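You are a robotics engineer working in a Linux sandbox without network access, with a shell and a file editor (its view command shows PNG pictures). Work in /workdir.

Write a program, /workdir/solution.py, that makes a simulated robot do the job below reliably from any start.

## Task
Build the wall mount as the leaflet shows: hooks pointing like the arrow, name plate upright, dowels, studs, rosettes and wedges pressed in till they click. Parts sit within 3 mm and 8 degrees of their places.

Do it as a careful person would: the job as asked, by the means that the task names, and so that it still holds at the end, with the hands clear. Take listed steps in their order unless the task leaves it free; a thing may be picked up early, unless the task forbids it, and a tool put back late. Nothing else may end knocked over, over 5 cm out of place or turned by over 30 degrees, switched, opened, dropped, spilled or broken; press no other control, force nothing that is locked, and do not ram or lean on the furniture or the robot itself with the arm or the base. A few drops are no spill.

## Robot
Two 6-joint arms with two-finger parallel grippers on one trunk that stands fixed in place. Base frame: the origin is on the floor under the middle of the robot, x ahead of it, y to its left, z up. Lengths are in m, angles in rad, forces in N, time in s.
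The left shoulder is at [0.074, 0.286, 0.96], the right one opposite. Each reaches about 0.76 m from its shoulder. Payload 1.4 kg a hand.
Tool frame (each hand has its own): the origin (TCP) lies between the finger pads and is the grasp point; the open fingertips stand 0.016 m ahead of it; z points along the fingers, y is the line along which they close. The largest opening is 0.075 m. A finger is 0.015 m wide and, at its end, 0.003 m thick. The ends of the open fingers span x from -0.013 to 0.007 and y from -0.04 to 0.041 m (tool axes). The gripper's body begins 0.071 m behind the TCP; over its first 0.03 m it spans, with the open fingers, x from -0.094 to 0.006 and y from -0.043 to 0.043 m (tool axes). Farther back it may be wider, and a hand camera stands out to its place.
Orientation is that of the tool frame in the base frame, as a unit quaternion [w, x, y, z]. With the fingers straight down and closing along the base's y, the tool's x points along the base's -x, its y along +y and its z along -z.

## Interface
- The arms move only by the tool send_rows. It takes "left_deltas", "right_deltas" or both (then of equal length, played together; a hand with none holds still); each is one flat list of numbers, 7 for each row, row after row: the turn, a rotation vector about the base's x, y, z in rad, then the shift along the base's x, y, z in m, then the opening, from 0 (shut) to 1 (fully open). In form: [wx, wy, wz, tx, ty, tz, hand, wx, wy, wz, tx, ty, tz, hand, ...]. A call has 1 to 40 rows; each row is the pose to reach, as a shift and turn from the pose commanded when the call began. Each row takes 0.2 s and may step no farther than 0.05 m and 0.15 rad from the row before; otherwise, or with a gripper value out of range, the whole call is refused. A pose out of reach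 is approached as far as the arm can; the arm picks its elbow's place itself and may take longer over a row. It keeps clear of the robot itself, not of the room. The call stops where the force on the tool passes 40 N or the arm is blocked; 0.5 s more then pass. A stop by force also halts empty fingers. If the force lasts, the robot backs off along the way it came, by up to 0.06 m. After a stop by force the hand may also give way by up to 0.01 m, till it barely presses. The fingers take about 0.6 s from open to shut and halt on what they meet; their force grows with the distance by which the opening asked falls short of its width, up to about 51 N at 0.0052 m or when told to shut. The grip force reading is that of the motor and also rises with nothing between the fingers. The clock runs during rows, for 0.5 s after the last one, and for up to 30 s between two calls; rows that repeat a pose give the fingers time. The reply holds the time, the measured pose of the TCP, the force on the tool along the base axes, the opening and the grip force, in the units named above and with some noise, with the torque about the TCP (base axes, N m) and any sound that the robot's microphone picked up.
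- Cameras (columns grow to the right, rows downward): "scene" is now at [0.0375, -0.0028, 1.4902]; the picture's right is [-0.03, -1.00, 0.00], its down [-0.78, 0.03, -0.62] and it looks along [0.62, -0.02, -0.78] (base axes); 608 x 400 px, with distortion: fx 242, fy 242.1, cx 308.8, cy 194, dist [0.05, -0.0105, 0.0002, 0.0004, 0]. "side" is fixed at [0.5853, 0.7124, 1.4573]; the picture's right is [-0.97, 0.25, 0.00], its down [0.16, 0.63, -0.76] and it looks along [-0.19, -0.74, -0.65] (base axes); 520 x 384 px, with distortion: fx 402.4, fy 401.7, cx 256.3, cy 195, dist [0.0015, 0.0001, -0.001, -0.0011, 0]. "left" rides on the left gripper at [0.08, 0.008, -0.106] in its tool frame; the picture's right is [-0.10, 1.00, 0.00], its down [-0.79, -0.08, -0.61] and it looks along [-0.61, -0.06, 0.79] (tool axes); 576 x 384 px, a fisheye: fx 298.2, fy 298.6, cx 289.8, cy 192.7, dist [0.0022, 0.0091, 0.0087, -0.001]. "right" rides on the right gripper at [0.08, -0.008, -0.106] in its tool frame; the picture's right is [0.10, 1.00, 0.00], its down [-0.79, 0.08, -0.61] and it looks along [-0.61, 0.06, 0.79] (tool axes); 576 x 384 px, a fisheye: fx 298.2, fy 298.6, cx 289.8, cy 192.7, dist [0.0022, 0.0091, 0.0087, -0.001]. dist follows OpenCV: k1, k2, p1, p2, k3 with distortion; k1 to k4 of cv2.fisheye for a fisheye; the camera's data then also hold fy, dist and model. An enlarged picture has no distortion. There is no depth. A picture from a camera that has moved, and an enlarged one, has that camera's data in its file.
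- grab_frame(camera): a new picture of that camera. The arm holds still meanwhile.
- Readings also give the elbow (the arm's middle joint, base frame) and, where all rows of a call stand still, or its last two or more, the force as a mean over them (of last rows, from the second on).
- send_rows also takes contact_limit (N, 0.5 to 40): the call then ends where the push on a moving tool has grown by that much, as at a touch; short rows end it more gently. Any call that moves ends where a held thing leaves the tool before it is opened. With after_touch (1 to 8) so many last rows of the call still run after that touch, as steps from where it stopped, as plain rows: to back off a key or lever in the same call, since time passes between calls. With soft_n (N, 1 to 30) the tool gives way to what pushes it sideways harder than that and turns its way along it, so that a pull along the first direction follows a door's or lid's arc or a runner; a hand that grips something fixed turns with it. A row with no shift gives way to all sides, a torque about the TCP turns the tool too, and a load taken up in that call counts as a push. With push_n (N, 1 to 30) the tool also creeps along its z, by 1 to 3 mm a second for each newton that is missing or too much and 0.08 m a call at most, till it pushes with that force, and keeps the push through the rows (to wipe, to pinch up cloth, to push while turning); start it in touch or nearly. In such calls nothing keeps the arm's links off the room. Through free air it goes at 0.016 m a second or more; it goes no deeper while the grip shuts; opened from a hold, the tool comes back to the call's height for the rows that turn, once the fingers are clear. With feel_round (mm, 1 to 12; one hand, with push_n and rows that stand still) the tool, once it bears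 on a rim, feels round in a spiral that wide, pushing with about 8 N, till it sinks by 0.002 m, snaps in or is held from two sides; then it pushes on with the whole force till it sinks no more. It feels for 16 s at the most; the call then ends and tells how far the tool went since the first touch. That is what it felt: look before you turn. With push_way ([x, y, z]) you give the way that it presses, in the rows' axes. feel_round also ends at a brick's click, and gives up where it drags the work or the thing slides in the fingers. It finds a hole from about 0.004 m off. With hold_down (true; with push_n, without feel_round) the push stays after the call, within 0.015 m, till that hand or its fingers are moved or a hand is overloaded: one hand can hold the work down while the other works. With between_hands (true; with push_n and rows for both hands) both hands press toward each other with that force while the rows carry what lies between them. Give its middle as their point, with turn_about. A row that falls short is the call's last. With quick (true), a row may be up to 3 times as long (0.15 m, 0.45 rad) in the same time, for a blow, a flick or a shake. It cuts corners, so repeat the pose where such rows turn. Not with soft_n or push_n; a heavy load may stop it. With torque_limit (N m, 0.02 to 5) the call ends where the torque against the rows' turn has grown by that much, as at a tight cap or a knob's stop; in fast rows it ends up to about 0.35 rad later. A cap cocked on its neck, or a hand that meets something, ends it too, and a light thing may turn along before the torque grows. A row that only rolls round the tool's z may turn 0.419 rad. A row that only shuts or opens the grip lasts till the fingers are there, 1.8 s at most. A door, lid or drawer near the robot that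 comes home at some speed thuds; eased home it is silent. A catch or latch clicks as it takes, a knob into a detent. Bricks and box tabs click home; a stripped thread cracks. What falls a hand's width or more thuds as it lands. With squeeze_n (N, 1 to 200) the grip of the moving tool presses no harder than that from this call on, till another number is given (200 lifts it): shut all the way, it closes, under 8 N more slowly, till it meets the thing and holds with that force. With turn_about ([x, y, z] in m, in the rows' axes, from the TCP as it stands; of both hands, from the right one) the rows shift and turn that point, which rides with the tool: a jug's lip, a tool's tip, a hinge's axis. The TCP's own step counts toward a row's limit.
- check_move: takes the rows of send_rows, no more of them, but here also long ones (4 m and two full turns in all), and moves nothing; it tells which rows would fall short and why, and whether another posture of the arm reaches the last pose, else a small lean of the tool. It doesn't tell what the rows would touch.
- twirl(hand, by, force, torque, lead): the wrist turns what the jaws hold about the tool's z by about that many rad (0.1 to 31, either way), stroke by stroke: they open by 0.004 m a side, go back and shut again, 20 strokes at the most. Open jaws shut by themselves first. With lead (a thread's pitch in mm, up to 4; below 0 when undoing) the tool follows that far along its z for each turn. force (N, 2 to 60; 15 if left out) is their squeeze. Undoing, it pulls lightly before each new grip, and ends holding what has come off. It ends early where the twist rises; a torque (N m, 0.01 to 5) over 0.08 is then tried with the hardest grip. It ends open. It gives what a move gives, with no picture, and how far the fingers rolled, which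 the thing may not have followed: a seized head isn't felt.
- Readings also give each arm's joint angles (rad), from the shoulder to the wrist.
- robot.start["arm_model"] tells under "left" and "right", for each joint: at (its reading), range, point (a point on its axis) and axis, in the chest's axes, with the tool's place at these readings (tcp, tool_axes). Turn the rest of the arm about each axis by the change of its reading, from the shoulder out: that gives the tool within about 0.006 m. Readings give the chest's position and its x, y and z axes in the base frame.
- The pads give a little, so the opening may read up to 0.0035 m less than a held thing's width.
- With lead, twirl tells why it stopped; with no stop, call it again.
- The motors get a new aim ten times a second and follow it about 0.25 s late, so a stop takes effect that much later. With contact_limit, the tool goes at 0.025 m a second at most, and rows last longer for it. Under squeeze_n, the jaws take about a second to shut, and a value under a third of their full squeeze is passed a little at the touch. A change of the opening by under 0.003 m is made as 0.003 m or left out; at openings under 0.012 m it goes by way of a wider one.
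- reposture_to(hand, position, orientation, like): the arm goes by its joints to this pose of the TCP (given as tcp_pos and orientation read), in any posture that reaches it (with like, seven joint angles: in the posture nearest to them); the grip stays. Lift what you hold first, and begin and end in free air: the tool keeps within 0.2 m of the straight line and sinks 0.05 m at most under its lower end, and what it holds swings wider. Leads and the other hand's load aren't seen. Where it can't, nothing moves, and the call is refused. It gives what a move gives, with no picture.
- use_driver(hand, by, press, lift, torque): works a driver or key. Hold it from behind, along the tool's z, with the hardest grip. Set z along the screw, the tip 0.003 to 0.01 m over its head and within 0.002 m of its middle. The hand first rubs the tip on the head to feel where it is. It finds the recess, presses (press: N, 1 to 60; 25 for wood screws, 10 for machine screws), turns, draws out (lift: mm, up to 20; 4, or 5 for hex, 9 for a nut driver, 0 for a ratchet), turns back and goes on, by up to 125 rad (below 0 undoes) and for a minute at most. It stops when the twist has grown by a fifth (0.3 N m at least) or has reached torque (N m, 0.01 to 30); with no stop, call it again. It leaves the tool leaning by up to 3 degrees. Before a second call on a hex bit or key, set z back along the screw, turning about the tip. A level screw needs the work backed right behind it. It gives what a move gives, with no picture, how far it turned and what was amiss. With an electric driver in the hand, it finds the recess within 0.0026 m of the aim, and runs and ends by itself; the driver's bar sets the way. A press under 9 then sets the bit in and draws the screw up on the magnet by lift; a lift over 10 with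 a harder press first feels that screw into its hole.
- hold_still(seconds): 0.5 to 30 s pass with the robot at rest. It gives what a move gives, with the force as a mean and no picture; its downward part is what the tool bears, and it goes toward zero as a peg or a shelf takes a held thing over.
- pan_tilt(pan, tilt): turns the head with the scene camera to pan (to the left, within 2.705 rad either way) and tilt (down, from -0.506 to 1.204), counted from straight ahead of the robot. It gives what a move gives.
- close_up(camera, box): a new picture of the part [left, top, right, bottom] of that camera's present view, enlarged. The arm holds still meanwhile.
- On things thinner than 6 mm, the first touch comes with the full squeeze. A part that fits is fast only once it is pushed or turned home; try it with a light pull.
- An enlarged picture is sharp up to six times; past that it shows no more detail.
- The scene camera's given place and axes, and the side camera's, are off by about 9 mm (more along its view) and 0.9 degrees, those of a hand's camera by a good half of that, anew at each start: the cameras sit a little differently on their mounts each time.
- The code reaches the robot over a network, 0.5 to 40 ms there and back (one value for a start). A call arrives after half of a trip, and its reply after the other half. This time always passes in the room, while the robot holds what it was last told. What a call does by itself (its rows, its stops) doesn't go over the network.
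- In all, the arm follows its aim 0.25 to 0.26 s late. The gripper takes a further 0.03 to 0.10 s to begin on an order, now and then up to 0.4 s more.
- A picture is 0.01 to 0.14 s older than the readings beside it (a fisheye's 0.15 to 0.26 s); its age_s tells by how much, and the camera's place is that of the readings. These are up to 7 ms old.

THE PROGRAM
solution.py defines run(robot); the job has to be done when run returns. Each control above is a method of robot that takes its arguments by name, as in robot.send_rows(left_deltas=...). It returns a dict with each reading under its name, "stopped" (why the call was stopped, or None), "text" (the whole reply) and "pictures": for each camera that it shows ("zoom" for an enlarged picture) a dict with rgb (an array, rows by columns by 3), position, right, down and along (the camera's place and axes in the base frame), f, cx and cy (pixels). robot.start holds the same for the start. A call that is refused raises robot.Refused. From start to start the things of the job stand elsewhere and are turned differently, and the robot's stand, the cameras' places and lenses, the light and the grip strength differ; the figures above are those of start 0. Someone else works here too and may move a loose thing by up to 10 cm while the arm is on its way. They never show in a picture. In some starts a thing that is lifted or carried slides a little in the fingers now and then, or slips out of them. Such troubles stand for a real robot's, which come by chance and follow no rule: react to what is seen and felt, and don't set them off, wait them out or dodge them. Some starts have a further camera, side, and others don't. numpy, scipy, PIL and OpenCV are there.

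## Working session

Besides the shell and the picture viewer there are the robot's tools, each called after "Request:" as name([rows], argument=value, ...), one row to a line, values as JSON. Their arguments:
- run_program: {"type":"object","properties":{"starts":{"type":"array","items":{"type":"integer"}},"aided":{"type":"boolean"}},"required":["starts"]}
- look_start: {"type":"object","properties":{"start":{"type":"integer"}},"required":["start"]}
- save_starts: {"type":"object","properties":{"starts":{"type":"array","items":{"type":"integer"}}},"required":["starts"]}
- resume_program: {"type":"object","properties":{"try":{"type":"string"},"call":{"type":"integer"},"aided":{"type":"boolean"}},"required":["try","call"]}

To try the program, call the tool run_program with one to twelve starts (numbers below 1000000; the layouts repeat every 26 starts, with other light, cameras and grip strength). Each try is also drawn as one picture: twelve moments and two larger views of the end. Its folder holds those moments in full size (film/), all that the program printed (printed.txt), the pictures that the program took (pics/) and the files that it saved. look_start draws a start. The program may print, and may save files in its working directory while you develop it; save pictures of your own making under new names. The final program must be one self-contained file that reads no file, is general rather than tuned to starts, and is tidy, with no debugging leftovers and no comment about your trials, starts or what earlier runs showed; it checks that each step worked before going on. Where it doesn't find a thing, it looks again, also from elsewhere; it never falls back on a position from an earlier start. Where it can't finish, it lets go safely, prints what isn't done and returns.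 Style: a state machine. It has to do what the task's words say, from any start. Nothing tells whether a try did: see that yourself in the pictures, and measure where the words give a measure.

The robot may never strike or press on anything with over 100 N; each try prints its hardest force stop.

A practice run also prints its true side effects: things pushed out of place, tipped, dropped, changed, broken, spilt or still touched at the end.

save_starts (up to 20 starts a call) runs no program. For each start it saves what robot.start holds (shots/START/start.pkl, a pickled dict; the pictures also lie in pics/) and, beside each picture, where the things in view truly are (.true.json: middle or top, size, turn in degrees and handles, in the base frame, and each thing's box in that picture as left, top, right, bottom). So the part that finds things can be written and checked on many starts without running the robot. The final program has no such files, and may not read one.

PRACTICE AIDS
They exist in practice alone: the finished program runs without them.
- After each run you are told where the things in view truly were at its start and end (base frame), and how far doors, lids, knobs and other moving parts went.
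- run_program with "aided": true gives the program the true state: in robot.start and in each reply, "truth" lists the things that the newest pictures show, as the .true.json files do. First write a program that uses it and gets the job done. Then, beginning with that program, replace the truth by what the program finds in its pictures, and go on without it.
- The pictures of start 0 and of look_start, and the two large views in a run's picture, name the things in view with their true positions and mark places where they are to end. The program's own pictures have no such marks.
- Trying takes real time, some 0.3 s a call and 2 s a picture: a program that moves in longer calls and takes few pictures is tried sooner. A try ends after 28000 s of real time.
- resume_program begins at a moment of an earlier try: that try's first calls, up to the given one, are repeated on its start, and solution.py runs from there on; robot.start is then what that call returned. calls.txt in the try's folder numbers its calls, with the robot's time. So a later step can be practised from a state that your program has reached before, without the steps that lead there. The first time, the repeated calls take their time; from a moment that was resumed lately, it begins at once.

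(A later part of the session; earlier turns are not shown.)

```bash
cd /workdir && cat src/40_tray.py src/42_parts.py src/43_relief.py src/45_gripper.py src/46_grips.py
```

```text
# ---------------------------------------------------------------- the tray
# The work frame lies on the mat under the middle of the board, with x along the arrow.

TABLE = -11 * MM
BOARD = 19 * MM
MAT = (-0.2, 0.12, 0.42)
TABLE_TOP = (-0.24, 0.3, 0.61)
ARROW = np.array([(52, -22.7), (84.6, 0), (52, 22.7)]) * MM
DOWEL_HOLES = [(x, y) for x in (0.079, -0.079) for y in (0.075, -0.075)]
STUD_HOLES = [(0, 0.031), (0, -0.031)]
ROSETTE_HOLES = [(0, 0.135), (0, -0.135)]
HOOK_FRAMES = [(x, y) for x in (0.015, -0.115) for y in (0.315, 0.38)]
DOWEL_RACK = [(-0.145 + 0.07 * k, -0.312) for k in range(4)]
WEDGE_RACK = [(-0.145 + 0.07 * k, -0.378) for k in range(4)]
STUD_HOLDERS = [(-0.158, 0.09), (-0.158, -0.09)]
ROSETTE_HOLDERS = [(-0.158, 0.155), (-0.158, -0.155)]


def make_tray():
    tray = Shape(4 * MM)

    def block(x, y, length, width, height, T=np.eye(4)):
        tray.add_prism(rectangle(x, y, length * MM, width * MM), 0, height * MM, T, top_only=True, bright=1)

    tray.add_prism(rectangle((MAT[0] + MAT[1]) / 2, 0, MAT[1] - MAT[0], 2 * MAT[2]), TABLE, 0, top_only=True)
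    corners = np.array([(-95, -150), (0, -190), (95, -150), (95, 150), (0, 190), (-95, 150)]) * MM
    tray.add_prism(corners, 0, BOARD, top_only=True, bright=1)
    tray.add_rim(ARROW, BOARD)
    for a, b in zip(corners, np.roll(corners, -1, 0)):
        edge = flat_pose(*(a + b) / 2, 0, np.arctan2(*(b - a)[::-1]))
        block(0, -5.7 * MM, 79.2 if a[0] == b[0] else 35, 9.2, 7.6, edge)
    for places, diameter in ((DOWEL_HOLES + ROSETTE_HOLES, 12.65), (STUD_HOLES, 6.6)):
        for x, y in places:
            tray.add_hole(x, y, BOARD, diameter * MM)
    for places, side, height, diameter in ((ROSETTE_HOLDERS, 35.6, 13, 14.1), (STUD_HOLDERS, 23.6, 20, 8)):
        for x, y in places:
            block(x, y, side, side, height)
            tray.add_hole(x, y, height * MM, diameter * MM)
    for x, y in HOOK_FRAMES:
        tray.add_frame(rectangle(x, y, 41.6 * MM, 36.6 * MM), rectangle(x, y, 26.4 * MM, 21.5 * MM), 12 * MM)
    block(-0.04, DOWEL_RACK[0][1], 239.7, 29.7, 14)
    block(-0.04, WEDGE_RACK[0][1], 234.6, 35.3, 14)
    for x, y in DOWEL_RACK:
        tray.add_hole(x, y, 14 * MM, 13.85 * MM)
    tray.mouths += [box_corners(x + np.array([-4.4, 4.4]) * MM, y + np.array([-9.8, 9.8]) * MM, [14 * MM])
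                    for x, y in WEDGE_RACK]
    return tray


TRAY = make_tray()
LEAFLET = Shape(10 * MM)
LEAFLET.add_prism([(-0.008, 0), (0.2, 0), (0.142, 0.28)], -0.22, 0.22, pose(R=rotation(EX * np.pi / 2)))


def tray_likeness(view, others=()):
    """A function that tells for a camera pose how well wood and mat lie where the picture has them."""
    spots = np.stack(np.meshgrid(np.arange(MAT[0] + 0.005, MAT[1], 0.008),
                                 np.arange(0.005 - MAT[2], MAT[2], 0.008), [0.5 * MM]), -1).reshape(-1, 3)
    spots = spots[view.holds(view.project(spots), 15)]
    for shape, T in others:
        spots = spots[~shape.hides(apply(inverse(T), view.eye), apply(inverse(T), spots), 6 * MM)]
    wood = TRAY.hides(view.eye, spots, 0)
    weights = np.where(wood, 1 / max(wood.sum(), 1), -1 / max((~wood).sum(), 1))
    red, _, blue = np.moveaxis(view.blurred(1.5) ** (1 / 2.2), 2, 0)
    warmth = cv2.GaussianBlur(np.tanh(((red - blue) / (red + blue + 0.08) + 0.12) * 8), (0, 0), 2)
    return lambda camera: sample(warmth, view.project(spots, camera)) @ weights


def find_leaflet(view):
    """The pose of the leaflet's stand behind the mat, by its white border against the table."""
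    along, up = np.linspace(-0.19, 0.19, 20), np.linspace(0.02, 0.12, 6)
    border = np.vstack([np.c_[along * 0, along], np.c_[up, up * 0 + 0.205], np.c_[up, up * 0 - 0.205]])
    outward = np.repeat([(-1, 0), (0, 1), (0, -1)], (20, 6, 6), axis=0) * 7 * MM
    inside, outside = ((border + side * outward) @ [(0.47, 0, 0.88), (0, 1, 0)] for side in (-1, 1))
    light = np.log(view.blurred(0.7).sum(2) + 0.01)
    x, y, yaw = box_corners(np.arange(0.11, 0.32, 0.005), np.arange(-0.25, 0.25, 0.007), np.arange(-24, 25, 2) * DEG).T
    poses = pose(np.c_[x, y, x * 0 + TABLE], rotation(np.outer(yaw, EZ)))
    steps = sample(light, view.project(apply(poses, inside))) - sample(light, view.project(apply(poses, outside)))
    return poses[np.tanh(steps * 4).mean(1).argmax()]
# ---------------------------------------------------------------- the parts
# A part's origin is the middle of its foot; its axes are the work frame's once it is fitted.

def turned_shape(*profiles):
    shape = Shape(1.5 * MM)
    for profile in profiles:
        shape.add_turned(np.array(profile) * MM)
    return shape


def hook_shape():
    shape = Shape(3 * MM)
    profile = [(-12, 0), (12, 0), (12, 49.3), (17.5, 55), (23.8, 55.4), (26.7, 57.3), (28, 60.5), (27.6, 64.3),
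               (25.7, 67.8), (21.9, 69.8), (-4.7, 70), (-9.1, 68.4), (-11.4, 65.9), (-12, 62.4)]
    shape.add_prism(np.array(profile) * MM, -9.5 * MM, 9.5 * MM, pose(R=rotation(EX * np.pi / 2)),
                    pieces=[(0, 1, 2, 13), (2, 3, 9, 10, 11, 12, 13), range(3, 10)])
    return shape


def wedge_shape():
    shape = Shape(2 * MM)
    foot, waist, top = (np.c_[rectangle(0, 0, thick, wide), np.full(4, z)] * MM
                        for thick, wide, z in ((4.2, 15.2, 0), (7, 18, 9.5), (7, 18, 36)))
    for low, high in ((foot, waist), (waist, top)):
        sides = unit(np.cross(np.roll(low, -1, 0) - low, high - low))
        for i in range(4):
            shape.add_edge(low[i], high[i], sides[i - 1], sides[i])
            if low is foot:
                shape.add_edge(low[i - 1], low[i], -EZ, sides[i - 1])
            else:
                shape.add_edge(high[i - 1], high[i], EZ, sides[i - 1])
    shape.solids.append(Solid(np.vstack([foot, waist, top])))
    return shape


def batten_shape():
    shape = Shape(3 * MM)
    shape.add_prism(rectangle(0, 0, 0.186, 0.04), 0, 14 * MM)
    for side in (-1, 1):
        shape.add_hole(side * 0.079, 0, 14 * MM, 13.4 * MM)
        shape.add_slot(rectangle(side * 0.041, 0, 32.8 * MM, 20.3 * MM), 14 * MM)
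    return shape


def plate_shape():
    shape = Shape(2 * MM)
    shape.add_prism(rectangle(0, 0, 0.032, 0.086), 0, 9 * MM)
    shape.add_rim(rectangle(0, 0, 24.8 * MM, 45 * MM), 9 * MM, bright=-1)
    for x, y in STUD_HOLES:
        shape.add_hole(x, y, 9 * MM, 7.4 * MM)
    return shape


def resting(shape, roll, pitch):
    """The pose of a shape that is rolled and pitched by so many degrees and rests at the origin."""
    R = rotation(EX * roll * DEG) @ rotation(EY * pitch * DEG)
    return pose(-np.r_[(R @ shape.middle)[:2], (shape.corners @ R[2]).min()], R)


# A way to rest: the pose, and the turn about the vertical after which it looks the same (0 if round).
Rest = namedtuple("Rest", "pose period")


class Kind:
    """A kind of part. Its rests are given as roll, pitch and period in degrees; seats are its poses in the holders."""

    def __init__(self, name, count, colour, shape, rests, seats=()):
        self.name, self.count, self.colour, self.shape, self.seats = name, count, colour, shape, seats
        self.rests = [Rest(resting(shape, roll, pitch), period * DEG) for roll, pitch, period in rests]


DOWEL = Kind("dowel", 4, "pale", turned_shape([(4.7, 0), (6, 1.5), (6, 32.5), (4.7, 34)]),
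             [(0, 0, 0), (0, 90, 180)], [flat_pose(x, y, 0) for x, y in DOWEL_RACK])
BATTEN = Kind("batten", 2, "walnut", batten_shape(), [(0, 0, 180), (90, 0, 180), (25, 0, 360)])
PLATE = Kind("plate", 1, "slate", plate_shape(), [(0, 0, 180), (0, 90, 360), (0, 25, 360)])
STUD = Kind("stud", 2, "brass", turned_shape([(2, 0), (3, 1.4), (3, 18)], [(7, 18), (7, 26.8), (4, 30)]),
            [(0, 0, 0), (0, 180, 0), (0, 90, 360)], [flat_pose(x, y, 2 * MM) for x, y in STUD_HOLDERS])
ROSETTE = Kind("rosette", 2, "walnut", turned_shape([(4.7, 0), (6, 1.5), (6, 11)], [(14, 11), (14, 20), (10, 24)]),
               [(0, 0, 0), (0, 180, 0), (0, 90, 360), (0, 50, 360)],
               [flat_pose(x, y, 2 * MM) for x, y in ROSETTE_HOLDERS])
HOOK = Kind("hook", 4, "pale", hook_shape(),
            [(0, 0, 360), (90, 0, 360), (-90, 0, 360), (0, -90, 360), (0, 180, 360), (0, 75, 360)])
WEDGE = Kind("wedge", 4, "red", wedge_shape(), [(0, 0, 180), (0, 90, 360), (90, 0, 360), (0, 180, 180)],
             [flat_pose(x, y, 0) for x, y in WEDGE_RACK])
KINDS = (DOWEL, BATTEN, PLATE, STUD, ROSETTE, HOOK, WEDGE)


class Part:
    """One of the parts, where it was last seen; place is the place in the wall mount that it has been fitted to."""

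    def __init__(self, kind, T, merit=0.0):
        self.kind, self.pose, self.merit = kind, T, merit
        self.place = None

    @property
    def middle(self):
        return apply(self.pose, self.kind.shape.middle)


def shapes_of(parts):
    return [(part.kind.shape, part.pose) for part in parts]
# ---------------------------------------------------------------- heights

class Relief:
    """How high things stand at each square millimetre of the work frame."""
    CORNER = np.array([-0.6, -0.8])

    def __init__(self, heights=None):
        self.heights = np.full((1000, 1600), TABLE, np.float32) if heights is None else heights

    def cells(self, points):
        return np.clip((points[..., :2] - self.CORNER) / MM + 0.5, 0, np.array(self.heights.shape) - 1).astype(np.int32)

    def at(self, points):
        row, column = ((points[..., k] * 1000 + (0.5 - float(self.CORNER[k]) * 1000)).astype(np.int32) for k in (0, 1))
        return self.heights.take(row * self.heights.shape[1] + column, mode="clip")

    def fill(self, corners, height, heights=None):
        hull = cv2.convexHull(np.ascontiguousarray(self.cells(corners)[:, ::-1]))
        cv2.fillConvexPoly(self.heights if heights is None else heights, hull, float(height))

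    def plus(self, things):
        """A copy to which these (shape, pose) pairs are added."""
        heights = self.heights.copy()
        for shape, T in things:
            cells = self.cells(apply(T, shape.corners))
            whole = tuple(slice(low, high + 1) for low, high in zip(cells.min(0), cells.max(0)))
            before = heights[whole].copy()
            for solid in shape.solids:
                cells = self.cells(apply(T, solid.corners))
                window = tuple(slice(low, high + 1) for low, high in zip(cells.min(0), cells.max(0)))
                spots = np.moveaxis(np.mgrid[window], 0, -1) * MM + self.CORNER - T[:2, 3]
                normals = solid.planes[:, :3] @ T[:3, :3].T
                slope = np.where(np.abs(normals[:, 2]) < 1e-6, 1e-6, normals[:, 2])
                cuts = T[2, 3] - (spots @ normals[:, :2].T + solid.planes[:, 3]) / slope
                top, bottom = cuts[..., slope > 0].min(-1), cuts[..., slope < 0].max(-1)
                heights[window] = np.maximum(heights[window], np.where(top >= bottom, top, TABLE))
            for mouth in shape.mouths if abs(T[2, 2]) > 0.95 else ():
                self.fill(apply(T, mouth), T[2, 3], heights)
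            heights[whole] = np.maximum(heights[whole], before)
        return Relief(heights)

    def grown(self, millimetres):
        """A copy in which things are wider all round; narrower for a negative number."""
        disc = cv2.getStructuringElement(cv2.MORPH_ELLIPSE, (2 * abs(millimetres) + 1,) * 2)
        return Relief((cv2.dilate if millimetres > 0 else cv2.erode)(self.heights, disc))

    def clearance(self, points):
        """The least height of a cloud of points, or of each in a stack, over what stands below."""
        return (points[..., 2] - self.at(points)).min(-1)


BARE_TRAY = Relief().plus([(TRAY, np.eye(4))])
# ---------------------------------------------------------------- the gripper, in the tool frame

# Cuts through a finger: z, its far edge's x, and its thickness. The edge on the camera's side is straight.
FINGER = np.array([(16, -5, 3), (-12.6, -31, 7.3), (-38, -56, 18), (-48, -73, 22), (-54, -95, 25),
                   (-72, -95, 28)]) * MM
FINGER_EDGE = 7 * MM
TIP = 16 * MM


@functools.lru_cache(maxsize=None)
def gripper_shape(gap_mm):
    """The fingers and the body, as far as the hand's own camera sees them."""
    shape = Shape(1)
    for side in (-1, 1):
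        for cuts in zip(FINGER, FINGER[1:]):
            shape.solids.append(Solid([(x, side * (gap_mm * MM / 2 + y), z) for z, far, thick in cuts
                                       for x in (far, FINGER_EDGE) for y in (0, thick)]))
    shape.solids.append(Solid(box_corners((-0.094, 0.008), (-0.046, 0.046), (-0.101, -0.06))))
    return shape


def finger_outline(view, gap):
    """The fingers' contours against the room, for a view whose pose is given in the tool frame."""
    strokes = [((7, 3.2, 11), (7, 7.3, -12.6), 16, EY), ((7, 7.3, -12.6), (7, 18.8, -40), 20, EY),
               ((6, 0.8, 16), (6, 2.2, 16), 8, EZ)]
    if gap > 0.05:
        strokes.append(((-14.8, 0, 5), (-37.9, 0, -30), 12, -EY))
    points, outs = [], []
    for mirror, (a, b, count, away) in itertools.product(((1, 1, 1), (1, -1, 1)), strokes):
        a, b = ((np.array(end) * MM + EY * gap / 2) * mirror for end in (a, b))
        points.append(a + (np.arange(count)[:, None] + 0.5) / count * (b - a))
        out = unit(np.cross(b - a, points[-1] - view.eye))
        outs.append(out * np.sign(out @ (away * mirror))[:, None])
    points, outs = np.vstack(points), np.vstack(outs)
    keep = view.holds(view.project(points))
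    return Outline(points[keep], outs[keep], np.ones(keep.sum(), bool), -np.ones(keep.sum()))


def find_mount(views, gaps):
    """The camera's true pose in the tool frame, from the empty fingers in its pictures; and the fit's support."""
    told = views[0].pose
    line, light = finger_outline(views[0], gaps[0]), np.log(views[0].blurred(1.5).sum(2) + 0.01)

    def contrast(step):
        outside, inside = (sample(light, views[0].project(line.points + line.out * by, nudged(told, step)))
                           for by in (2 * MM, -2 * MM))
        return np.tanh(outside - inside).mean()

    prior = np.repeat([6 * MM, 0.3 * DEG], 3)
    x, _ = search(contrast, prior)
    for reach in (6, 3, 2):
        for view in views:
            view.pose = nudged(told, x)
        matches = [EdgeMatch(v, finger_outline(v, gap), reach * v.focal[0] / 400) for v, gap in zip(views, gaps)]
        x, _, weights = fit_edges(matches, lambda m, step: m.view.project(m.line.points, nudged(told, step)),
                                  prior, np.geomspace(1.0, 0.4, 6), x)
    return nudged(told, x), weights.mean()


@functools.lru_cache(maxsize=None)
def finger_points(gap_mm, shut_mm):
    """Points on the fingers' lower parts at this gap, and on their tips when shut to the other one."""
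    points = []
    for k, z in enumerate(np.r_[16:-12:-2.5, -12:-39:-3.25] * MM):
        far, thick = (np.interp(-z, -FINGER[:, 0], FINGER[:, column]) for column in (1, 2))
        across = np.linspace(far, FINGER_EDGE, 2 if k % 2 else int((FINGER_EDGE - far) / (6 * MM if k else 3 * MM)) + 2)
        inside = [0] + [(shut_mm - gap_mm) * MM / 2] * (k < 5) + [thick / 2] * (k > 8)
        points += [box_corners(across, [thick], [z]), box_corners(across if k == 0 else across[[0, -1]], inside, [z])]
    points = np.vstack(points) + EY * gap_mm * MM / 2
    return np.vstack([points, points * (1, -1, 1)]).astype(np.float32)


@functools.lru_cache(maxsize=None)
def body_points(gap_mm):
    """Points on the rest of the hand: the fingers' roots, the housing, the camera on its stalk, and the wrist."""
    half = gap_mm * MM / 2
    roots = [(x, side * (half + thick), z) for z, far, thick in FINGER[2:] for x in (far, FINGER_EDGE) for side in (-1, 1)]
    camera = [(x, y, z) for x, z in ((0.067, -0.112), (0.088, -0.096), (0.104, -0.117), (0.083, -0.133))
              for y in (-0.023, 0.023)]
    pieces = ((np.vstack([roots, box_corners((-0.096, 0.009), (-0.047, 0.047), (-0.1, -0.06))]), 13),
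              (box_corners((0.0, 0.08), (-0.012, 0.012), (-0.116, -0.096)), 14), (camera, 12),
              (drum(-0.044, 0, 0.034, (-0.2, -0.1)), 22))
    return np.vstack([Solid(corners).skin(spacing * MM) for corners, spacing in pieces]).astype(np.float32)


def wrist_points(tools):
    """Points under the wrist's motor, which stands out forward however the hand is rolled."""
    along = tools[..., :3, 2]
    middle = tools[..., :3, :] @ np.array([-0.044, 0, -0.166, 1]) + 0.06 * unit(EX - along[..., :1] * along)
    return middle[..., None, :] + np.vstack([drum(0, 0, 0.05, [-0.015]), drum(0, 0, 0.025, [-0.042])[::2]])


GRIPPER_CORNERS = Solid(np.vstack([finger_points(20, 20), body_points(20)])).corners
# ---------------------------------------------------------------- grips and places

PAD = np.array([(7, 16), (-5, 16), (-28, -9), (7, -9)], np.float32)
PAD_SPOTS = np.array([(3.5, 12.5), (-2.5, 12.5), (1, 11), (0.5, 7), (-2, 2)]) * MM


class Grips:
    """The ways to hold a kind of part: tool poses in the part's frame, their widths and their weakness, and
    how far back along the fingers the hand is clear of the part.

    Each pinch is the axis along which the fingers close, the width there, the corners of the faces that the pads
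    may bear on, and the points on which to put the pads. Lengths are in millimetres.
    """

    def __init__(self, kind, pinches):
        found = []
        for axis, width, (low, high), anchors in pinches:
            face = box_corners(*[np.arange(a, b + 0.1, 0.7) for a, b in zip(low, high)]) * MM
            face = face[::len(face) // 1500 + 1]
            for anchor, angle, (x, z) in itertools.product(anchors, np.arange(-180, 180, 5) * DEG, PAD_SPOTS):
                along = rotation(axis * angle) @ -EZ
                T = pose(np.array(anchor) * MM, np.column_stack([np.cross(axis, along), axis, along])) @ pose((-x, 0, -z))
                hold = self.hold(apply(inverse(T), face)[:, ::2] / MM)
                skin = apply(inverse(T), kind.shape.skin)
                if hold > 2.5 and self.fits(skin, width * MM):
                    nearest = skin[np.abs(skin[:, 0]) < 0.012, 2].min()
                    found.append((T, width * MM, max(1 - hold / 13, 0) ** 2 * 1.5, TIP - nearest + 0.01))
        self.poses, self.widths, self.weakness, self.retreats = map(np.array, zip(*found))

    @staticmethod
    def hold(face):
        """How far the face stretches over the pad, leaving out the pad's border."""
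        normals = unit(np.roll(PAD, -1, 0) - PAD) @ [(0, 1), (-1, 0)]
        covered = face[(face @ normals.T - (PAD * normals).sum(1) > 1.5).all(1)]
        return np.linalg.norm(np.ptp(covered, axis=0)) if len(covered) else 0.0

    @staticmethod
    def fits(skin, width):
        """Whether the gripper can come in along its fingers without touching the part."""
        x, y, z = skin.T
        far, thick = (np.interp(-z, -FINGER[:, 0], FINGER[:, column]) for column in (1, 2))
        beside = (np.abs(y) > width / 2 + 0.3 * MM) & (np.abs(y) < width / 2 + thick + 0.01)
        beside &= (z < TIP + 2 * MM) & (x < FINGER_EDGE + 2 * MM) & (x > far - 3 * MM)
        return not (beside | ((z < -0.05) & (x < 0.02)) | ((z < -0.09) & (x < 0.11))).any()


def along_z(*heights):
    return [(0, 0, z) for z in heights]


PINCHES = {
    DOWEL: [(EY, 12, ((0, 0, 1.5), (0, 0, 32.5)), along_z(17, 23, 29))],
    BATTEN: [(EY, 40, ((-45, 0, 0), (45, 0, 14)), [(x, 0, z) for x in (-15, 0, 15) for z in (7, 10)]),
             (EX, 49.2, ((0, -10, 0), (0, 10, 14)), [(0, y, z) for y in (-2.5, 0, 2.5) for z in (9, 12)])],
    PLATE: [(way * EX, 32, ((0, -30, 0), (0, 30, 9)), [(0, y, z) for y in (-8, 8) for z in (5, 7.5)])
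            for way in (1, -1)],
    STUD: [(EY, 14, ((0, 0, 18), (0, 0, 26.8)), along_z(21, 23, 25))],
    ROSETTE: [(EY, 28, ((0, 0, 11), (0, 0, 20)), along_z(13.5, 15.5, 17.5))],
    HOOK: [pinch for way in (1, -1) for pinch in (
        (way * EY, 19, ((-12, 0, 0), (12, 0, 68)), along_z(35, 48, 59)),
        (way * EX, 24, ((0, -9.5, 0), (0, 9.5, 49)), along_z(24, 33)),
        (way * EX, 40, ((8, -9.5, 58), (8, 9.5, 62)), [(8, 0, 58)]))],
    WEDGE: [(EY, 18, ((-3.5, 0, 9.5), (3.5, 0, 36)), [(0, 0, 22), (0, 0, 31), (-1.5, 0, 33), (-3, 0, 33)]),
            (EX, 7, ((0, -9, 9.5), (0, 9, 36)), along_z(22, 30))]}


@functools.lru_cache(maxsize=None)
def grips_of(kind):
    return Grips(kind, PINCHES[kind])


def is_round(kind):
    return kind.rests[0].period == 0


def alike(kind, T):
    """The poses in which the part would fill the same space as at T, as far as they matter for a grip."""
    spins = [0, np.pi] if kind.rests[0].period < 4 else [0]
    if is_round(kind) and abs(T[2, 2]) > 0.97:
        spins = np.arange(24) * np.pi / 12
    elif is_round(kind):
        T = T @ flat_pose(0, 0, 0, np.arctan2(T[2, 1], T[2, 0]))
    poses = [T @ flat_pose(0, 0, 0, spin) for spin in spins]
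    if kind in (DOWEL, BATTEN):
        poses += [U @ pose(2 * kind.shape.middle, rotation(EY * np.pi)) for U in poses]
    return np.array(poses)


class Place:
    """Where a part belongs: its pose there, how far it slides in from above, and whether it clicks."""

    def __init__(self, kind, x, y, z, travel, clicks=False):
        self.kind, self.pose, self.travel, self.clicks = kind, flat_pose(x, y, z), travel, clicks


SLOTS = [(x, y) for x in (0.041, -0.041) for y in (0.075, -0.075)]
# The leaflet's steps. Within a step, far places come before near ones, whose parts would be in the hand's way.
STAGES = [[Place(DOWEL, x, y, 6 * MM, 13 * MM, True) for x, y in DOWEL_HOLES[:2]],
          [Place(DOWEL, x, y, 6 * MM, 13 * MM, True) for x, y in DOWEL_HOLES[2:]],
          [Place(BATTEN, 0, y, BOARD, 21 * MM) for y in (0.075, -0.075)],
          [Place(PLATE, 0, 0, BOARD, 0)],
          [Place(STUD, x, y, 10 * MM, 18 * MM, True) for x, y in STUD_HOLES],
          [Place(ROSETTE, x, y, 8 * MM, 11 * MM, True) for x, y in ROSETTE_HOLES],
          [Place(HOOK, x + 3.4 * MM, y, BOARD, 14 * MM) for x, y in SLOTS[:2]],
          [Place(HOOK, x + 3.4 * MM, y, BOARD, 14 * MM) for x, y in SLOTS[2:]],
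          [Place(WEDGE, x - 12.5 * MM, y, BOARD, 14 * MM, True) for x, y in SLOTS]]
```

```bash
cd /workdir && cat src/50_arms.py src/55_finding.py
```

```text
# ---------------------------------------------------------------- arms

LOWEST = np.array([-2.583, -1.536, 0.45, -1.536, 0.035, -2.059])
HIGHEST = np.array([3.019, 2.059, 3.054, 1.536, 3.107, 2.059])
SQUARE = np.array([0, 0, np.pi / 2, np.pi / 2, np.pi / 2, 0])
FULL_GAP = 0.075


def turns_about(axis, angles):
    cross = np.cross(np.eye(3), axis)
    angles = np.asarray(angles)[..., None, None]
    return np.eye(3) + np.sin(angles) * cross + (1 - np.cos(angles)) * (cross @ cross)


class Linkage:
    """The drawn geometry of one arm, in the base frame. Poses and joint angles may come in stacks."""

    def __init__(self, side):
        self.side = side
        self.axes = np.array([-EZ * side, EY, EY, EY, EX * side, EZ * side])
        self.points = np.array([(x, 0.3 * side, z) for x, z in (
            (0.06, 0.96), (0.08, 0.96), (0.08, 1.224), (0.325, 1.284), (0.325, 1.21), (0.325, 1.21))])
        self.tool = tool_pose((0.281, 0.3 * side, 1.0437))

    def chain(self, q):
        """The joints' axes and places, and the tool's pose."""
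        T = np.broadcast_to(np.eye(4), q.shape[:-1] + (4, 4))
        axes, points = [], []
        for k, (axis, point) in enumerate(zip(self.axes, self.points)):
            axes.append(T[..., :3, :3] @ axis)
            points.append(T[..., :3, :3] @ point + T[..., :3, 3])
            R = turns_about(axis, q[..., k] - SQUARE[k])
            T = T @ pose(point - R @ point, R)
        return np.stack(axes, -2), np.stack(points, -2), T @ self.tool

    def joints(self, T):
        """The joint angles for a tool pose; the elbow comes out straight where the pose is too far."""
        x, z = T[..., :3, 0], T[..., :3, 2]
        wrist = T[..., :3, 3] - 0.1663 * z - 0.044 * x - self.points[0]
        outward = unit(wrist * (1, 1, 0))
        pitch = np.arctan2((z * outward).sum(-1), -z[..., 2])
        far = (wrist * outward).sum(-1) - 0.02 - 0.074 * np.sin(pitch)
        high = wrist[..., 2] + 0.074 * np.cos(pitch)
        upper, lower = 0.264, np.hypot(0.245, 0.06)
        bend = np.arccos(np.clip((far ** 2 + high ** 2 - upper ** 2 - lower ** 2) / (2 * upper * lower), -1, 1))
        shoulder = np.pi / 2 - np.arctan2(high, far) - np.arctan2(lower * np.sin(bend), upper + lower * np.cos(bend))
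        elbow = bend + np.arctan2(0.06, 0.245)
        back = -np.cos(pitch)[..., None] * outward - np.sin(pitch)[..., None] * EZ
        swing = np.arcsin(np.clip((z * np.cross(EZ, outward)).sum(-1), -1, 1))
        roll = np.arctan2((x * np.cross(z, back)).sum(-1), (x * back).sum(-1))
        return np.stack([-self.side * np.arctan2(outward[..., 1], outward[..., 0]), shoulder, elbow,
                         np.pi - pitch - shoulder - elbow, np.pi / 2 + self.side * swing, -self.side * roll], -1)

    def loads(self, q):
        """The torques with which the arm's weight bears on its joints."""
        axes, points, tool = self.chain(q)
        weights = [(1, 1.3, points[..., 1:3, :].mean(-2)), (2, 1.0, points[..., 2:4, :].mean(-2)),
                   (3, 0.5, points[..., 3, :]), (4, 0.4, points[..., 4, :]),
                   (5, 0.7, tool[..., :3, :] @ np.array([-0.044, 0, -0.1, 1]))]
        return sum((np.cross(centre[..., None, :] - points, -9.8 * mass * EZ) * axes).sum(-1) * (np.arange(6) <= link)
                   for link, mass, centre in weights)


class Arm:
    """One arm, with what its camera has shown about the errors of its readings.

    The errors are the joints' zeros, the joints' give under load, and a shift of the arm's foot.
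    """
    USUAL = np.r_[np.zeros(6), np.array([0, 0.04, 0.15, 0.35, 0.75, 0]) * DEG, np.zeros(3)]
    SPREAD = np.r_[np.full(6, 2.0) * DEG, np.array([0.001, 0.03, 0.08, 0.15, 0.25, 0.001]) * DEG, np.full(3, 0.012)]

    def __init__(self, hand):
        self.hand = hand
        self.side = 1 if hand == "left" else -1
        self.linkage = Linkage(self.side)
        self.errors = self.USUAL.copy()
        self.base = np.eye(4)
        self.mount = np.eye(4)
        self.sightings = []
        self.offset = np.zeros(6)
        self.opening = 1.0
        self.commanded = self.read = self.q = self.gap = None

    def take_readings(self, reply):
        w, *vector = reply[self.hand + "_orientation"]
        self.read = pose(reply[self.hand + "_tcp_pos"], Rotation.from_quat([*vector, w]).as_matrix())
        self.q = self.linkage.joints(self.read)
        self.gap = reply[self.hand + "_finger_gap"]

    def pose_at(self, q, errors=None):
        """Where the tool is in the work frame when the joints read q."""
        errors = self.errors if errors is None else errors
        true = q + errors[:6] + errors[6:12] * self.linkage.loads(q)
        return shifted(self.base, errors[12:]) @ self.linkage.chain(true)[2]

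    @property
    def tool(self):
        """Where the tool is now, with the offset that the last look has shown."""
        return nudged(self.pose_at(self.q), self.offset)

    @property
    def aim(self):
        """Where the tool would be if the joints had reached their command."""
        return nudged(self.pose_at(self.linkage.joints(self.commanded)), self.offset)

    @property
    def parked(self):
        """The readings at which the arm leaves the table to the other arm and to the head camera."""
        return self.linkage.joints(tool_pose((0.2, 0.47 * self.side, 1.03), 0.4 * self.side))

    def straight(self, A, B, stride):
        """The readings along a straight line of the tool."""
        far, turn = apart(A, B)
        shares = np.linspace(0, 1, int(max(far / stride, turn / 0.1)) + 2)[1:]
        return list(self.joints_for(np.array([nudged(between(A, B, share), -self.offset) for share in shares])))

    def raised(self, T, height):
        """T raised to a height, and moved to or from the shoulder as far as it takes to stay in reach."""
        if T[2, 3] >= height:
            return T
        inward = unit((apply(self.base, self.linkage.points[0]) - T[:3, 3]) * (1, 1, 0))
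        moves = np.outer(np.arange(30) * 5 * MM, (1, -1)).ravel()
        poses = shifted(T, np.outer(moves, inward) + EZ * (height - T[2, 3]))
        return poses[(self.margin(poses) > 0.05).argmax()]

    def unloaded(self, T):
        """The readings at which the tool would be at T if the joints didn't give."""
        return self.linkage.joints(inverse(shifted(self.base, self.errors[12:])) @ T) - self.errors[:6]

    def joints_for(self, T):
        """The readings at which the tool is at T."""
        q = self.unloaded(T)
        return q - self.errors[6:12] * self.linkage.loads(q)

    def margin(self, T):
        """The angle that is left to the nearest joint limit with the tool at T; below zero out of reach."""
        q = self.unloaded(T)
        return np.minimum(q - LOWEST, HIGHEST - q).min(-1)

    def learn(self, tool):
        """Takes in that the tool has just been seen at this pose."""
        self.sightings.append((self.q, tool))
        q, seen = map(np.array, zip(*self.sightings[:10], *self.sightings[10:][-70:]))
        noise = np.repeat([0.7 * MM, 0.15 * DEG], 3)

        def misfit(x):
            off = difference(seen, self.pose_at(q, self.USUAL + x * self.SPREAD)) / noise
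            return np.r_[(off / (1 + (off / 3) ** 2) ** 0.25).ravel(), x]

        start = (self.errors - self.USUAL) / self.SPREAD
        self.errors = self.USUAL + least_squares(misfit, start, max_nfev=8).x * self.SPREAD
# ---------------------------------------------------------------- finding the parts

# Tones are log(red / green), log(blue / green) and log(green) under white light: their means and spreads.
TONES = {name: np.array(tone, np.float32) for name, tone in {
    "mat": ((-0.79, 0.72, -1.57), (0.12, 0.12, 0.45)), "table": ((-0.3, 0.37, -0.9), (0.08, 0.07, 0.45)),
    "board": ((0.03, -0.08, -0.05), (0.07, 0.12, 0.2)), "wood": ((0.0, -0.1, -1.2), (0.16, 0.22, 0.8)),
    "pale": ((-0.12, 0.04, -0.9), (0.17, 0.13, 0.9)), "walnut": ((0.2, 0.05, -2.5), (0.17, 0.15, 0.6)),
    "slate": ((-0.1, 0.3, -2.4), (0.16, 0.16, 0.55)), "brass": ((0.25, -0.95, -1.7), (0.22, 0.4, 1.0)),
    "red": ((1.3, -0.15, -3.0), (0.35, 0.25, 0.7))}.items()}
GROUNDS = ("table", "mat", "board", "wood")
COLOURS = ("pale", "walnut", "slate", "brass", "red")
WAYS = 8
LETTERS = "MY PROPS"
Guess = namedtuple("Guess", "score pose")


def best_first(guesses):
    return sorted(guesses, key=lambda guess: -guess.score)


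def tone_match(tones, mean, spread):
    """The log-likelihood of each tone."""
    return -0.5 * (((tones - mean) / spread) ** 2).sum(-1) - np.log(spread).sum()


class Evidence:
    """What a view straight down tells at each spot: how likely each colour of part is, and which edges run there."""
    GRAIN = 1.2 * MM

    def __init__(self, view, covers):
        self.view = view
        self.zoom = view.eye[2] / view.focal[0] / self.GRAIN
        small = cv2.resize(view.light, None, fx=self.zoom, fy=self.zoom, interpolation=cv2.INTER_AREA)
        light = np.log(small + 0.004)
        tones = np.stack([light[..., 0] - light[..., 1], light[..., 2] - light[..., 1], light[..., 1]], -1)
        self.shown = cv2.erode((small.max(2) > 0).astype(np.uint8), np.ones((5, 5), np.uint8)) > 0
        for shape, T in covers:
            self.shown &= ~self.covered(shape, T)
        self.ground = self.grounds()
        plain = int(((self.ground == 1) & self.shown).sum() > 2000)
        tones -= np.median(tones[(self.ground == plain) & self.shown], axis=0) - TONES[GROUNDS[plain]][0]
        usual = np.max([self.ground_match(tones, k) for k in range(len(GROUNDS))], axis=0)
        matches = {colour: tone_match(tones, *TONES[colour]) for colour in COLOURS}
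        self.likely = {}
        for colour in COLOURS:
            rival = np.max([usual] + [matches[c] for c in COLOURS if c != colour], axis=0)
            self.likely[colour] = sum(share * np.tanh((matches[colour] - np.maximum(other, -4)) / 3)
                                      for share, other in ((0.65, usual), (0.35, rival)))
        self.likely["slate"] = np.maximum(self.likely["slate"], self.likely["brass"])
        self.steps = self.edge_strengths(np.log(small + 0.03))
        self.free = np.zeros(self.shown.shape, np.uint8)
        self.paint(self.free, box_corners(TABLE_TOP[:2], (-TABLE_TOP[2], TABLE_TOP[2]), [TABLE]), 1)
        self.paint(self.free, np.c_[ARROW, np.full(3, BOARD)], 0)
        self.free &= self.shown

    def pixels(self, points):
        return (self.view.project(points) + 0.5) * self.zoom - 0.5

    def paint(self, canvas, corners, value):
        hull = cv2.convexHull((np.clip(self.pixels(corners), -4000, 4000) * 8).round().astype(np.int32))
        cv2.fillConvexPoly(canvas, hull, value, shift=3)

    def grounds(self):
        """Which of GROUNDS each spot shows where no part stands."""
        ground = np.zeros(self.shown.shape, np.uint8)
        self.paint(ground, TRAY.solids[0].corners, 1)
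        for solid in TRAY.solids[1:]:
            self.paint(ground, solid.corners, 3)
        for solid in TRAY.solids[1:]:
            self.paint(ground, solid.corners[solid.corners[:, 2] > MM], 2)
        for mouth in TRAY.mouths:
            self.paint(ground, mouth, 3)
        return ground

    def ground_match(self, tones, index):
        """How well each tone suits one of GROUNDS, whose tint is taken from the spots around."""
        mean, spread = TONES[GROUNDS[index]]
        region = (self.ground == index) & self.shown
        few = tones[::4, ::4]
        local = np.broadcast_to(mean, few.shape)
        for width in (2.5, 1.5):
            weight = (region[::4, ::4] * np.exp(-0.5 * (((few - local) / spread / width) ** 2).sum(-1)))[..., None]
            sums = cv2.GaussianBlur(np.dstack([few * weight, weight]).astype(np.float32), (0, 0), 12)
            local = (sums[..., :3] + 0.003 * mean) / (sums[..., 3:] + 0.003)
        local = cv2.resize(local, region.shape[::-1])
        shade = np.clip(tones[..., 2] - local[..., 2], -0.6, 0)
        local[..., 2] += shade
        near = cv2.dilate(region.astype(np.uint8), np.ones((3, 3), np.uint8)) > 0
        return np.where(near, tone_match(tones, local, spread * np.float32((1, 1, 0.6))) + 2 * shade, -20)

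    @staticmethod
    def edge_strengths(light):
        right, down = (cv2.Sobel(light, cv2.CV_32F, *way, scale=1 / 8) for way in ((1, 0), (0, 1)))
        xx, xy, yy = (right * right).sum(2), (right * down).sum(2), (down * down).sum(2)
        steps = []
        for angle in np.arange(WAYS) * np.pi / WAYS:
            c, s = np.float32(np.cos(angle)), np.float32(np.sin(angle))
            across = c * c * xx + 2 * c * s * xy + s * s * yy
            beside = np.zeros((3, 3), np.uint8)
            beside[1 + round(s), 1 + round(c)] = beside[1 - round(s), 1 - round(c)] = 1
            ridge = (across >= cv2.dilate(across, beside)) * across / (across + 3 * (xx + yy - across) + 0.07 ** 2)
            near = cv2.dilate(ridge, None)
            steps.append(np.max([ridge, 0.85 * near, 0.4 * cv2.dilate(near, None)], axis=0))
        return np.array(steps)

    def covered(self, shape, T):
        """The spots that a thing covers."""
        covered = np.zeros(self.shown.shape, np.uint8)
        for solid in shape.solids:
            self.paint(covered, apply(T, solid.corners), 1)
        return cv2.dilate(covered, None) > 0

    def spots(self, kind, count):
        """Points of the mat's plane over which the kind's colour shows most."""
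        width = kind.shape.size / 5 / self.GRAIN
        amount, edges = (cv2.GaussianBlur(layer * self.free, (0, 0), width)
                         for layer in (np.maximum(self.likely[kind.colour], 0), self.steps.max(0)))
        amount *= np.minimum(edges / 0.3, 1)
        found = []
        for _ in range(count):
            _, most, _, (column, row) = cv2.minMaxLoc(amount)
            if most < 0.08:
                break
            cv2.circle(amount, (column, row), int(width * 2.5), 0, -1)
            offset = ((np.array([column, row]) + 0.5) / self.zoom - 0.5 - self.view.middle) * self.zoom * self.GRAIN
            found.append(np.r_[self.view.eye[:2] - offset[::-1], 0])
        return found

    def stencil(self, kind, T, others=()):
        """Points on the edges of a part, within it and around it, with the layer that tests each and its weight."""
        line = outline(self.view, kind.shape, T, others)
        every = slice(None, None, len(line.points) // 70 + 1)
        points, out, contour = line.points[every], line.out[every], line.contour[every]
        across = self.pixels(points + out * 1e-4) - self.pixels(points)
        ways = np.round(np.arctan2(across[:, 1], across[:, 0]) / np.pi * WAYS).astype(int) % WAYS
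        groups = [(points, ways, 1.0), ((points - out * 2.4 * MM)[contour], WAYS, 0.45),
                  (0.4 * points[contour][::2] + 0.6 * apply(T, kind.shape.middle), WAYS, 0.25),
                  ((points + out * 2.8 * MM)[contour], WAYS + 1, 0.5)]
        return (np.vstack([p for p, _, _ in groups]), np.concatenate([np.broadcast_to(k, len(p)) for p, k, _ in groups]),
                np.concatenate([np.full(len(p), weight / (len(p) + 3)) for p, _, weight in groups]))

    def layers(self, kind):
        likely = self.likely[kind.colour] * self.free
        return np.concatenate([(self.steps - 0.3) * self.free, [likely, -np.maximum(likely, 0)]])

    def scores(self, layers, stencil, shifts):
        """How well a stencil fits, for each pair of these shifts along x and along y."""
        points, layer, weight = stencil
        _, rows, columns = layers.shape
        moves = -np.outer(self.view.eye[2] / (self.view.eye[2] - points[:, 2]), shifts) / self.GRAIN
        column, row = (np.clip(start[:, None] + moves + 0.5, 0, size - 1).astype(np.int32)
                       for start, size in zip(self.pixels(points).T, (columns, rows)))
        index = ((layer[:, None] * rows + row) * columns)[:, :, None] + column[:, None, :]
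        return np.tensordot(weight.astype(np.float32), layers.take(index), 1)

    def best_shift(self, kind, layers, T, shifts):
        """The score and the pose of the best shift of this pose."""
        scores = self.scores(layers, self.stencil(kind, T), shifts)
        i, j = np.unravel_index(scores.argmax(), scores.shape)
        return Guess(scores[i, j], shifted(T, (shifts[i], shifts[j], 0)))

    def guesses(self, kind, layers, spot, level):
        """Near a spot, for each way in which the kind can rest: the best pose, and the best that faces elsewhere."""
        size, eye = kind.shape.size, self.view.eye
        step = max(self.GRAIN, size / 40)
        spread = np.array([cv2.dilate(layer, None, iterations=int(step / self.GRAIN / 2)) for layer in layers])
        found = []
        for rest in kind.rests:
            height = level + apply(rest.pose, kind.shape.middle)[2]
            x, y, _ = spot + (eye - spot) * height / eye[2]
            yaws = np.linspace(0, rest.period, int(rest.period * size / step / 7) + 1, endpoint=False)
            rough = best_first(self.best_shift(kind, spread, flat_pose(x, y, level, yaw) @ rest.pose,
                                               np.arange(-16, 17) * step) for yaw in yaws)
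            elsewhere = [guess for guess in rough if apart(guess.pose, rough[0].pose)[1] > 2] if rest.period > 4 else []
            turns = np.linspace(-0.6, 0.6, 5) * rest.period / len(yaws) if rest.period else [0]
            for _, T in rough[:1] + elsewhere[:1]:
                poses = [nudged(T, np.r_[0, 0, 0, 0, 0, turn], apply(T, kind.shape.middle)) for turn in turns]
                found += best_first(self.best_shift(kind, layers, U, np.linspace(-2, 2, 13) * step) for U in poses)[:1]
        return best_first(found)


def read_label(view, T):
    """The name plate's pose, turned as its label shows; and how clearly the letters tell their way up."""
    letters = np.zeros((60, 400), np.uint8)
    cv2.putText(letters, LETTERS, (0, 50), cv2.FONT_HERSHEY_TRIPLEX, 2, 255, 4)
    x, y, wide, high = cv2.boundingRect(letters)
    letters = np.pad(cv2.resize(letters[y:y + high, x:x + wide], (148, 20), interpolation=cv2.INTER_AREA), 6)
    letters = cv2.GaussianBlur(letters.astype(np.float32), (0, 0), 2)
    if T[2, 2] < 0:
        T = T @ pose(EZ * 9 * MM, rotation(EY * np.pi))
    spots = box_corners(np.arange(24, -25, -1) * MM / 4, np.arange(85, -86, -1) * MM / 4, [9 * MM])
    label = sample(view.blurred(0.5), view.project(apply(T, spots))).reshape(49, 171, 3)
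    rim = sample(view.blurred(0.5), view.project(apply(T, box_corners((-0.009, 0.009), (-0.034, 0.034), [9 * MM]))))
    if np.median(label[..., 0]) < 2 * np.median(rim[:, 0]):
        return T @ pose(EZ * 9 * MM, rotation(EY * np.pi)), 0.0
    upright, turned = (cv2.matchTemplate(-label[::way, ::way, 1], letters, cv2.TM_CCOEFF_NORMED).max()
                       for way in (1, -1))
    return T @ flat_pose(0, 0, 0, 0 if upright > turned else np.pi), abs(upright - turned)


def likely_moves(shift, rise, tilt, turn):
    return np.diag([shift, shift, rise, tilt, tilt, turn])


def footings(kind, T, eye, relief):
    """The poses that look like T from the eye and in which the part stands on something."""
    ray = apply(T, kind.shape.middle) - eye
    lowest = apply(T, kind.shape.corners)[:, 2].min()
    poses = shifted(T, np.outer(np.arange(TABLE - MM, 40 * MM, 0.5 * MM) - lowest, ray / ray[2]))
    miss = np.abs(relief.clearance(apply(poses, kind.shape.skin)))
    dips = (miss < 2 * MM) & (miss <= np.r_[miss[1:], 1]) & (miss < np.r_[1, miss[:-1]])
    return poses[dips][:3]


def overhang(kind, T, relief):
    """How far the part's middle lies beyond the points on which it stands."""
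    points = apply(T, kind.shape.skin)
    heights = points[:, 2] - relief.at(points)
    touching = cv2.convexHull(points[heights < heights.min() + 2 * MM, :2].astype(np.float32))
    return max(0.0, -cv2.pointPolygonTest(touching, tuple(apply(T, kind.shape.middle)[:2]), True))


class Finder:
    """Finds and checks parts in a view straight down."""

    def __init__(self, view, known, covers):
        self.view, self.evidence = view, Evidence(view, covers)
        self.covers = [(TRAY, np.eye(4)), *covers]
        self.parts = []
        for part in known:
            self.accept(part)

    def accept(self, part):
        self.parts.append(part)
        self.evidence.free[self.evidence.covered(part.kind.shape, part.pose)] = 0

    def hiding(self, kind, T):
        """The things that may hide a part at this pose."""
        middle = apply(T, kind.shape.middle)
        return self.covers + shapes_of(part for part in self.parts if np.linalg.norm(part.middle - middle) < 0.2)

    def share_shown(self, kind, T):
        points = outline(self.view, kind.shape, T, self.hiding(kind, T)).points
        shown = sample(self.evidence.shown.astype(np.uint8), self.evidence.pixels(points)).sum()
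        return shown / len(kind.shape.seen_from(apply(inverse(T), self.view.eye)))

    def confirm(self, part):
        """How well the view bears a part out where it was last seen; None if that spot is hidden."""
        if self.share_shown(part.kind, part.pose) < 0.45:
            return None
        return self.rate(part.kind, part.pose, self.evidence.layers(part.kind)).merit

    def rate(self, kind, T, layers, relief=None):
        """The part fitted to the picture from this pose on, with its merit; with a relief, it is stood on that."""
        others = self.hiding(kind, T)
        moves, doubt = likely_moves(0.5 * MM, 1e-5, 1 * DEG, 2 * DEG), 0.0
        if relief is not None:
            uneven = overhang(kind, T, relief) > 2 * MM or np.ptp(relief.at(apply(T, kind.shape.skin))) > 5 * MM
            moves = likely_moves(3 * MM, 1e-5, (8 if uneven and abs(T[2, 2]) < 0.99 else 0.3) * DEG, 8 * DEG)
        T, support = fit_pose([self.view], kind.shape, T, moves, others, (3 * MM, 1.5 * MM))
        if relief is not None:
            T = min([*footings(kind, T, self.view.eye, relief)] or [T], key=lambda U: apart(U, T)[0])
            doubt = abs(relief.clearance(apply(T, kind.shape.skin))) * 30 + overhang(kind, T, relief) * 20
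            doubt = min(doubt, 0.3) + (0.1 if T[2, 2] > 0.99 else 0.2)
        score = self.evidence.scores(layers, self.evidence.stencil(kind, T, others), np.zeros(1))[0, 0]
        shown = min(1.0, 1.6 * self.share_shown(kind, T))
        return Part(kind, T, (score + support.mean()) * shown - 0.3 - doubt)

    def best_near(self, kind, spot, layers, relief):
        level = np.median(BARE_TRAY.at(spot + box_corners(*[np.linspace(-0.02, 0.02, 5)] * 2, [0])))
        guesses = self.evidence.guesses(kind, layers, spot, level)
        rated = [self.rate(kind, U, layers, relief) for score, T in guesses if score > max(0.1, guesses[0].score - 0.3)
                 for U in [*footings(kind, T, self.view.eye, relief)] or [T]]
        rated += [self.rate(kind, T, layers) for T in kind.seats if np.linalg.norm(T[:3, 3] - spot) < 0.05]
        best = max(rated, key=lambda part: part.merit, default=Part(kind, np.eye(4), -1))
        if kind is PLATE and abs(best.pose[2, 2]) > 0.7:
            best.pose, clear = read_label(self.view, best.pose)
            log("label", clear)  # dev
        return best

    def find(self, kind, count, least=0.45):
        """Takes up to so many further parts of a kind into self.parts."""
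        relief = BARE_TRAY.plus(shapes_of(self.parts)).grown(-1)
        tried = []
        for _ in range(count):
            layers = self.evidence.layers(kind)
            for spot in self.evidence.spots(kind, count + 6):
                if any(part.merit > 0.85 for _, part in tried):
                    break
                if all(np.linalg.norm(spot - other) > kind.shape.size / 5 for other, _ in tried):
                    tried.append((spot, self.best_near(kind, spot, layers, relief)))
            best = max((part for _, part in tried), key=lambda part: part.merit, default=None)
            log("   ", kind.name, [round(float(p.merit), 2) for _, p in tried])  # dev
            if best is None or best.merit < least:
                return
            self.accept(best)
            tried = [(spot, part) for spot, part in tried if np.linalg.norm(part.middle - best.middle) > kind.shape.size]
```

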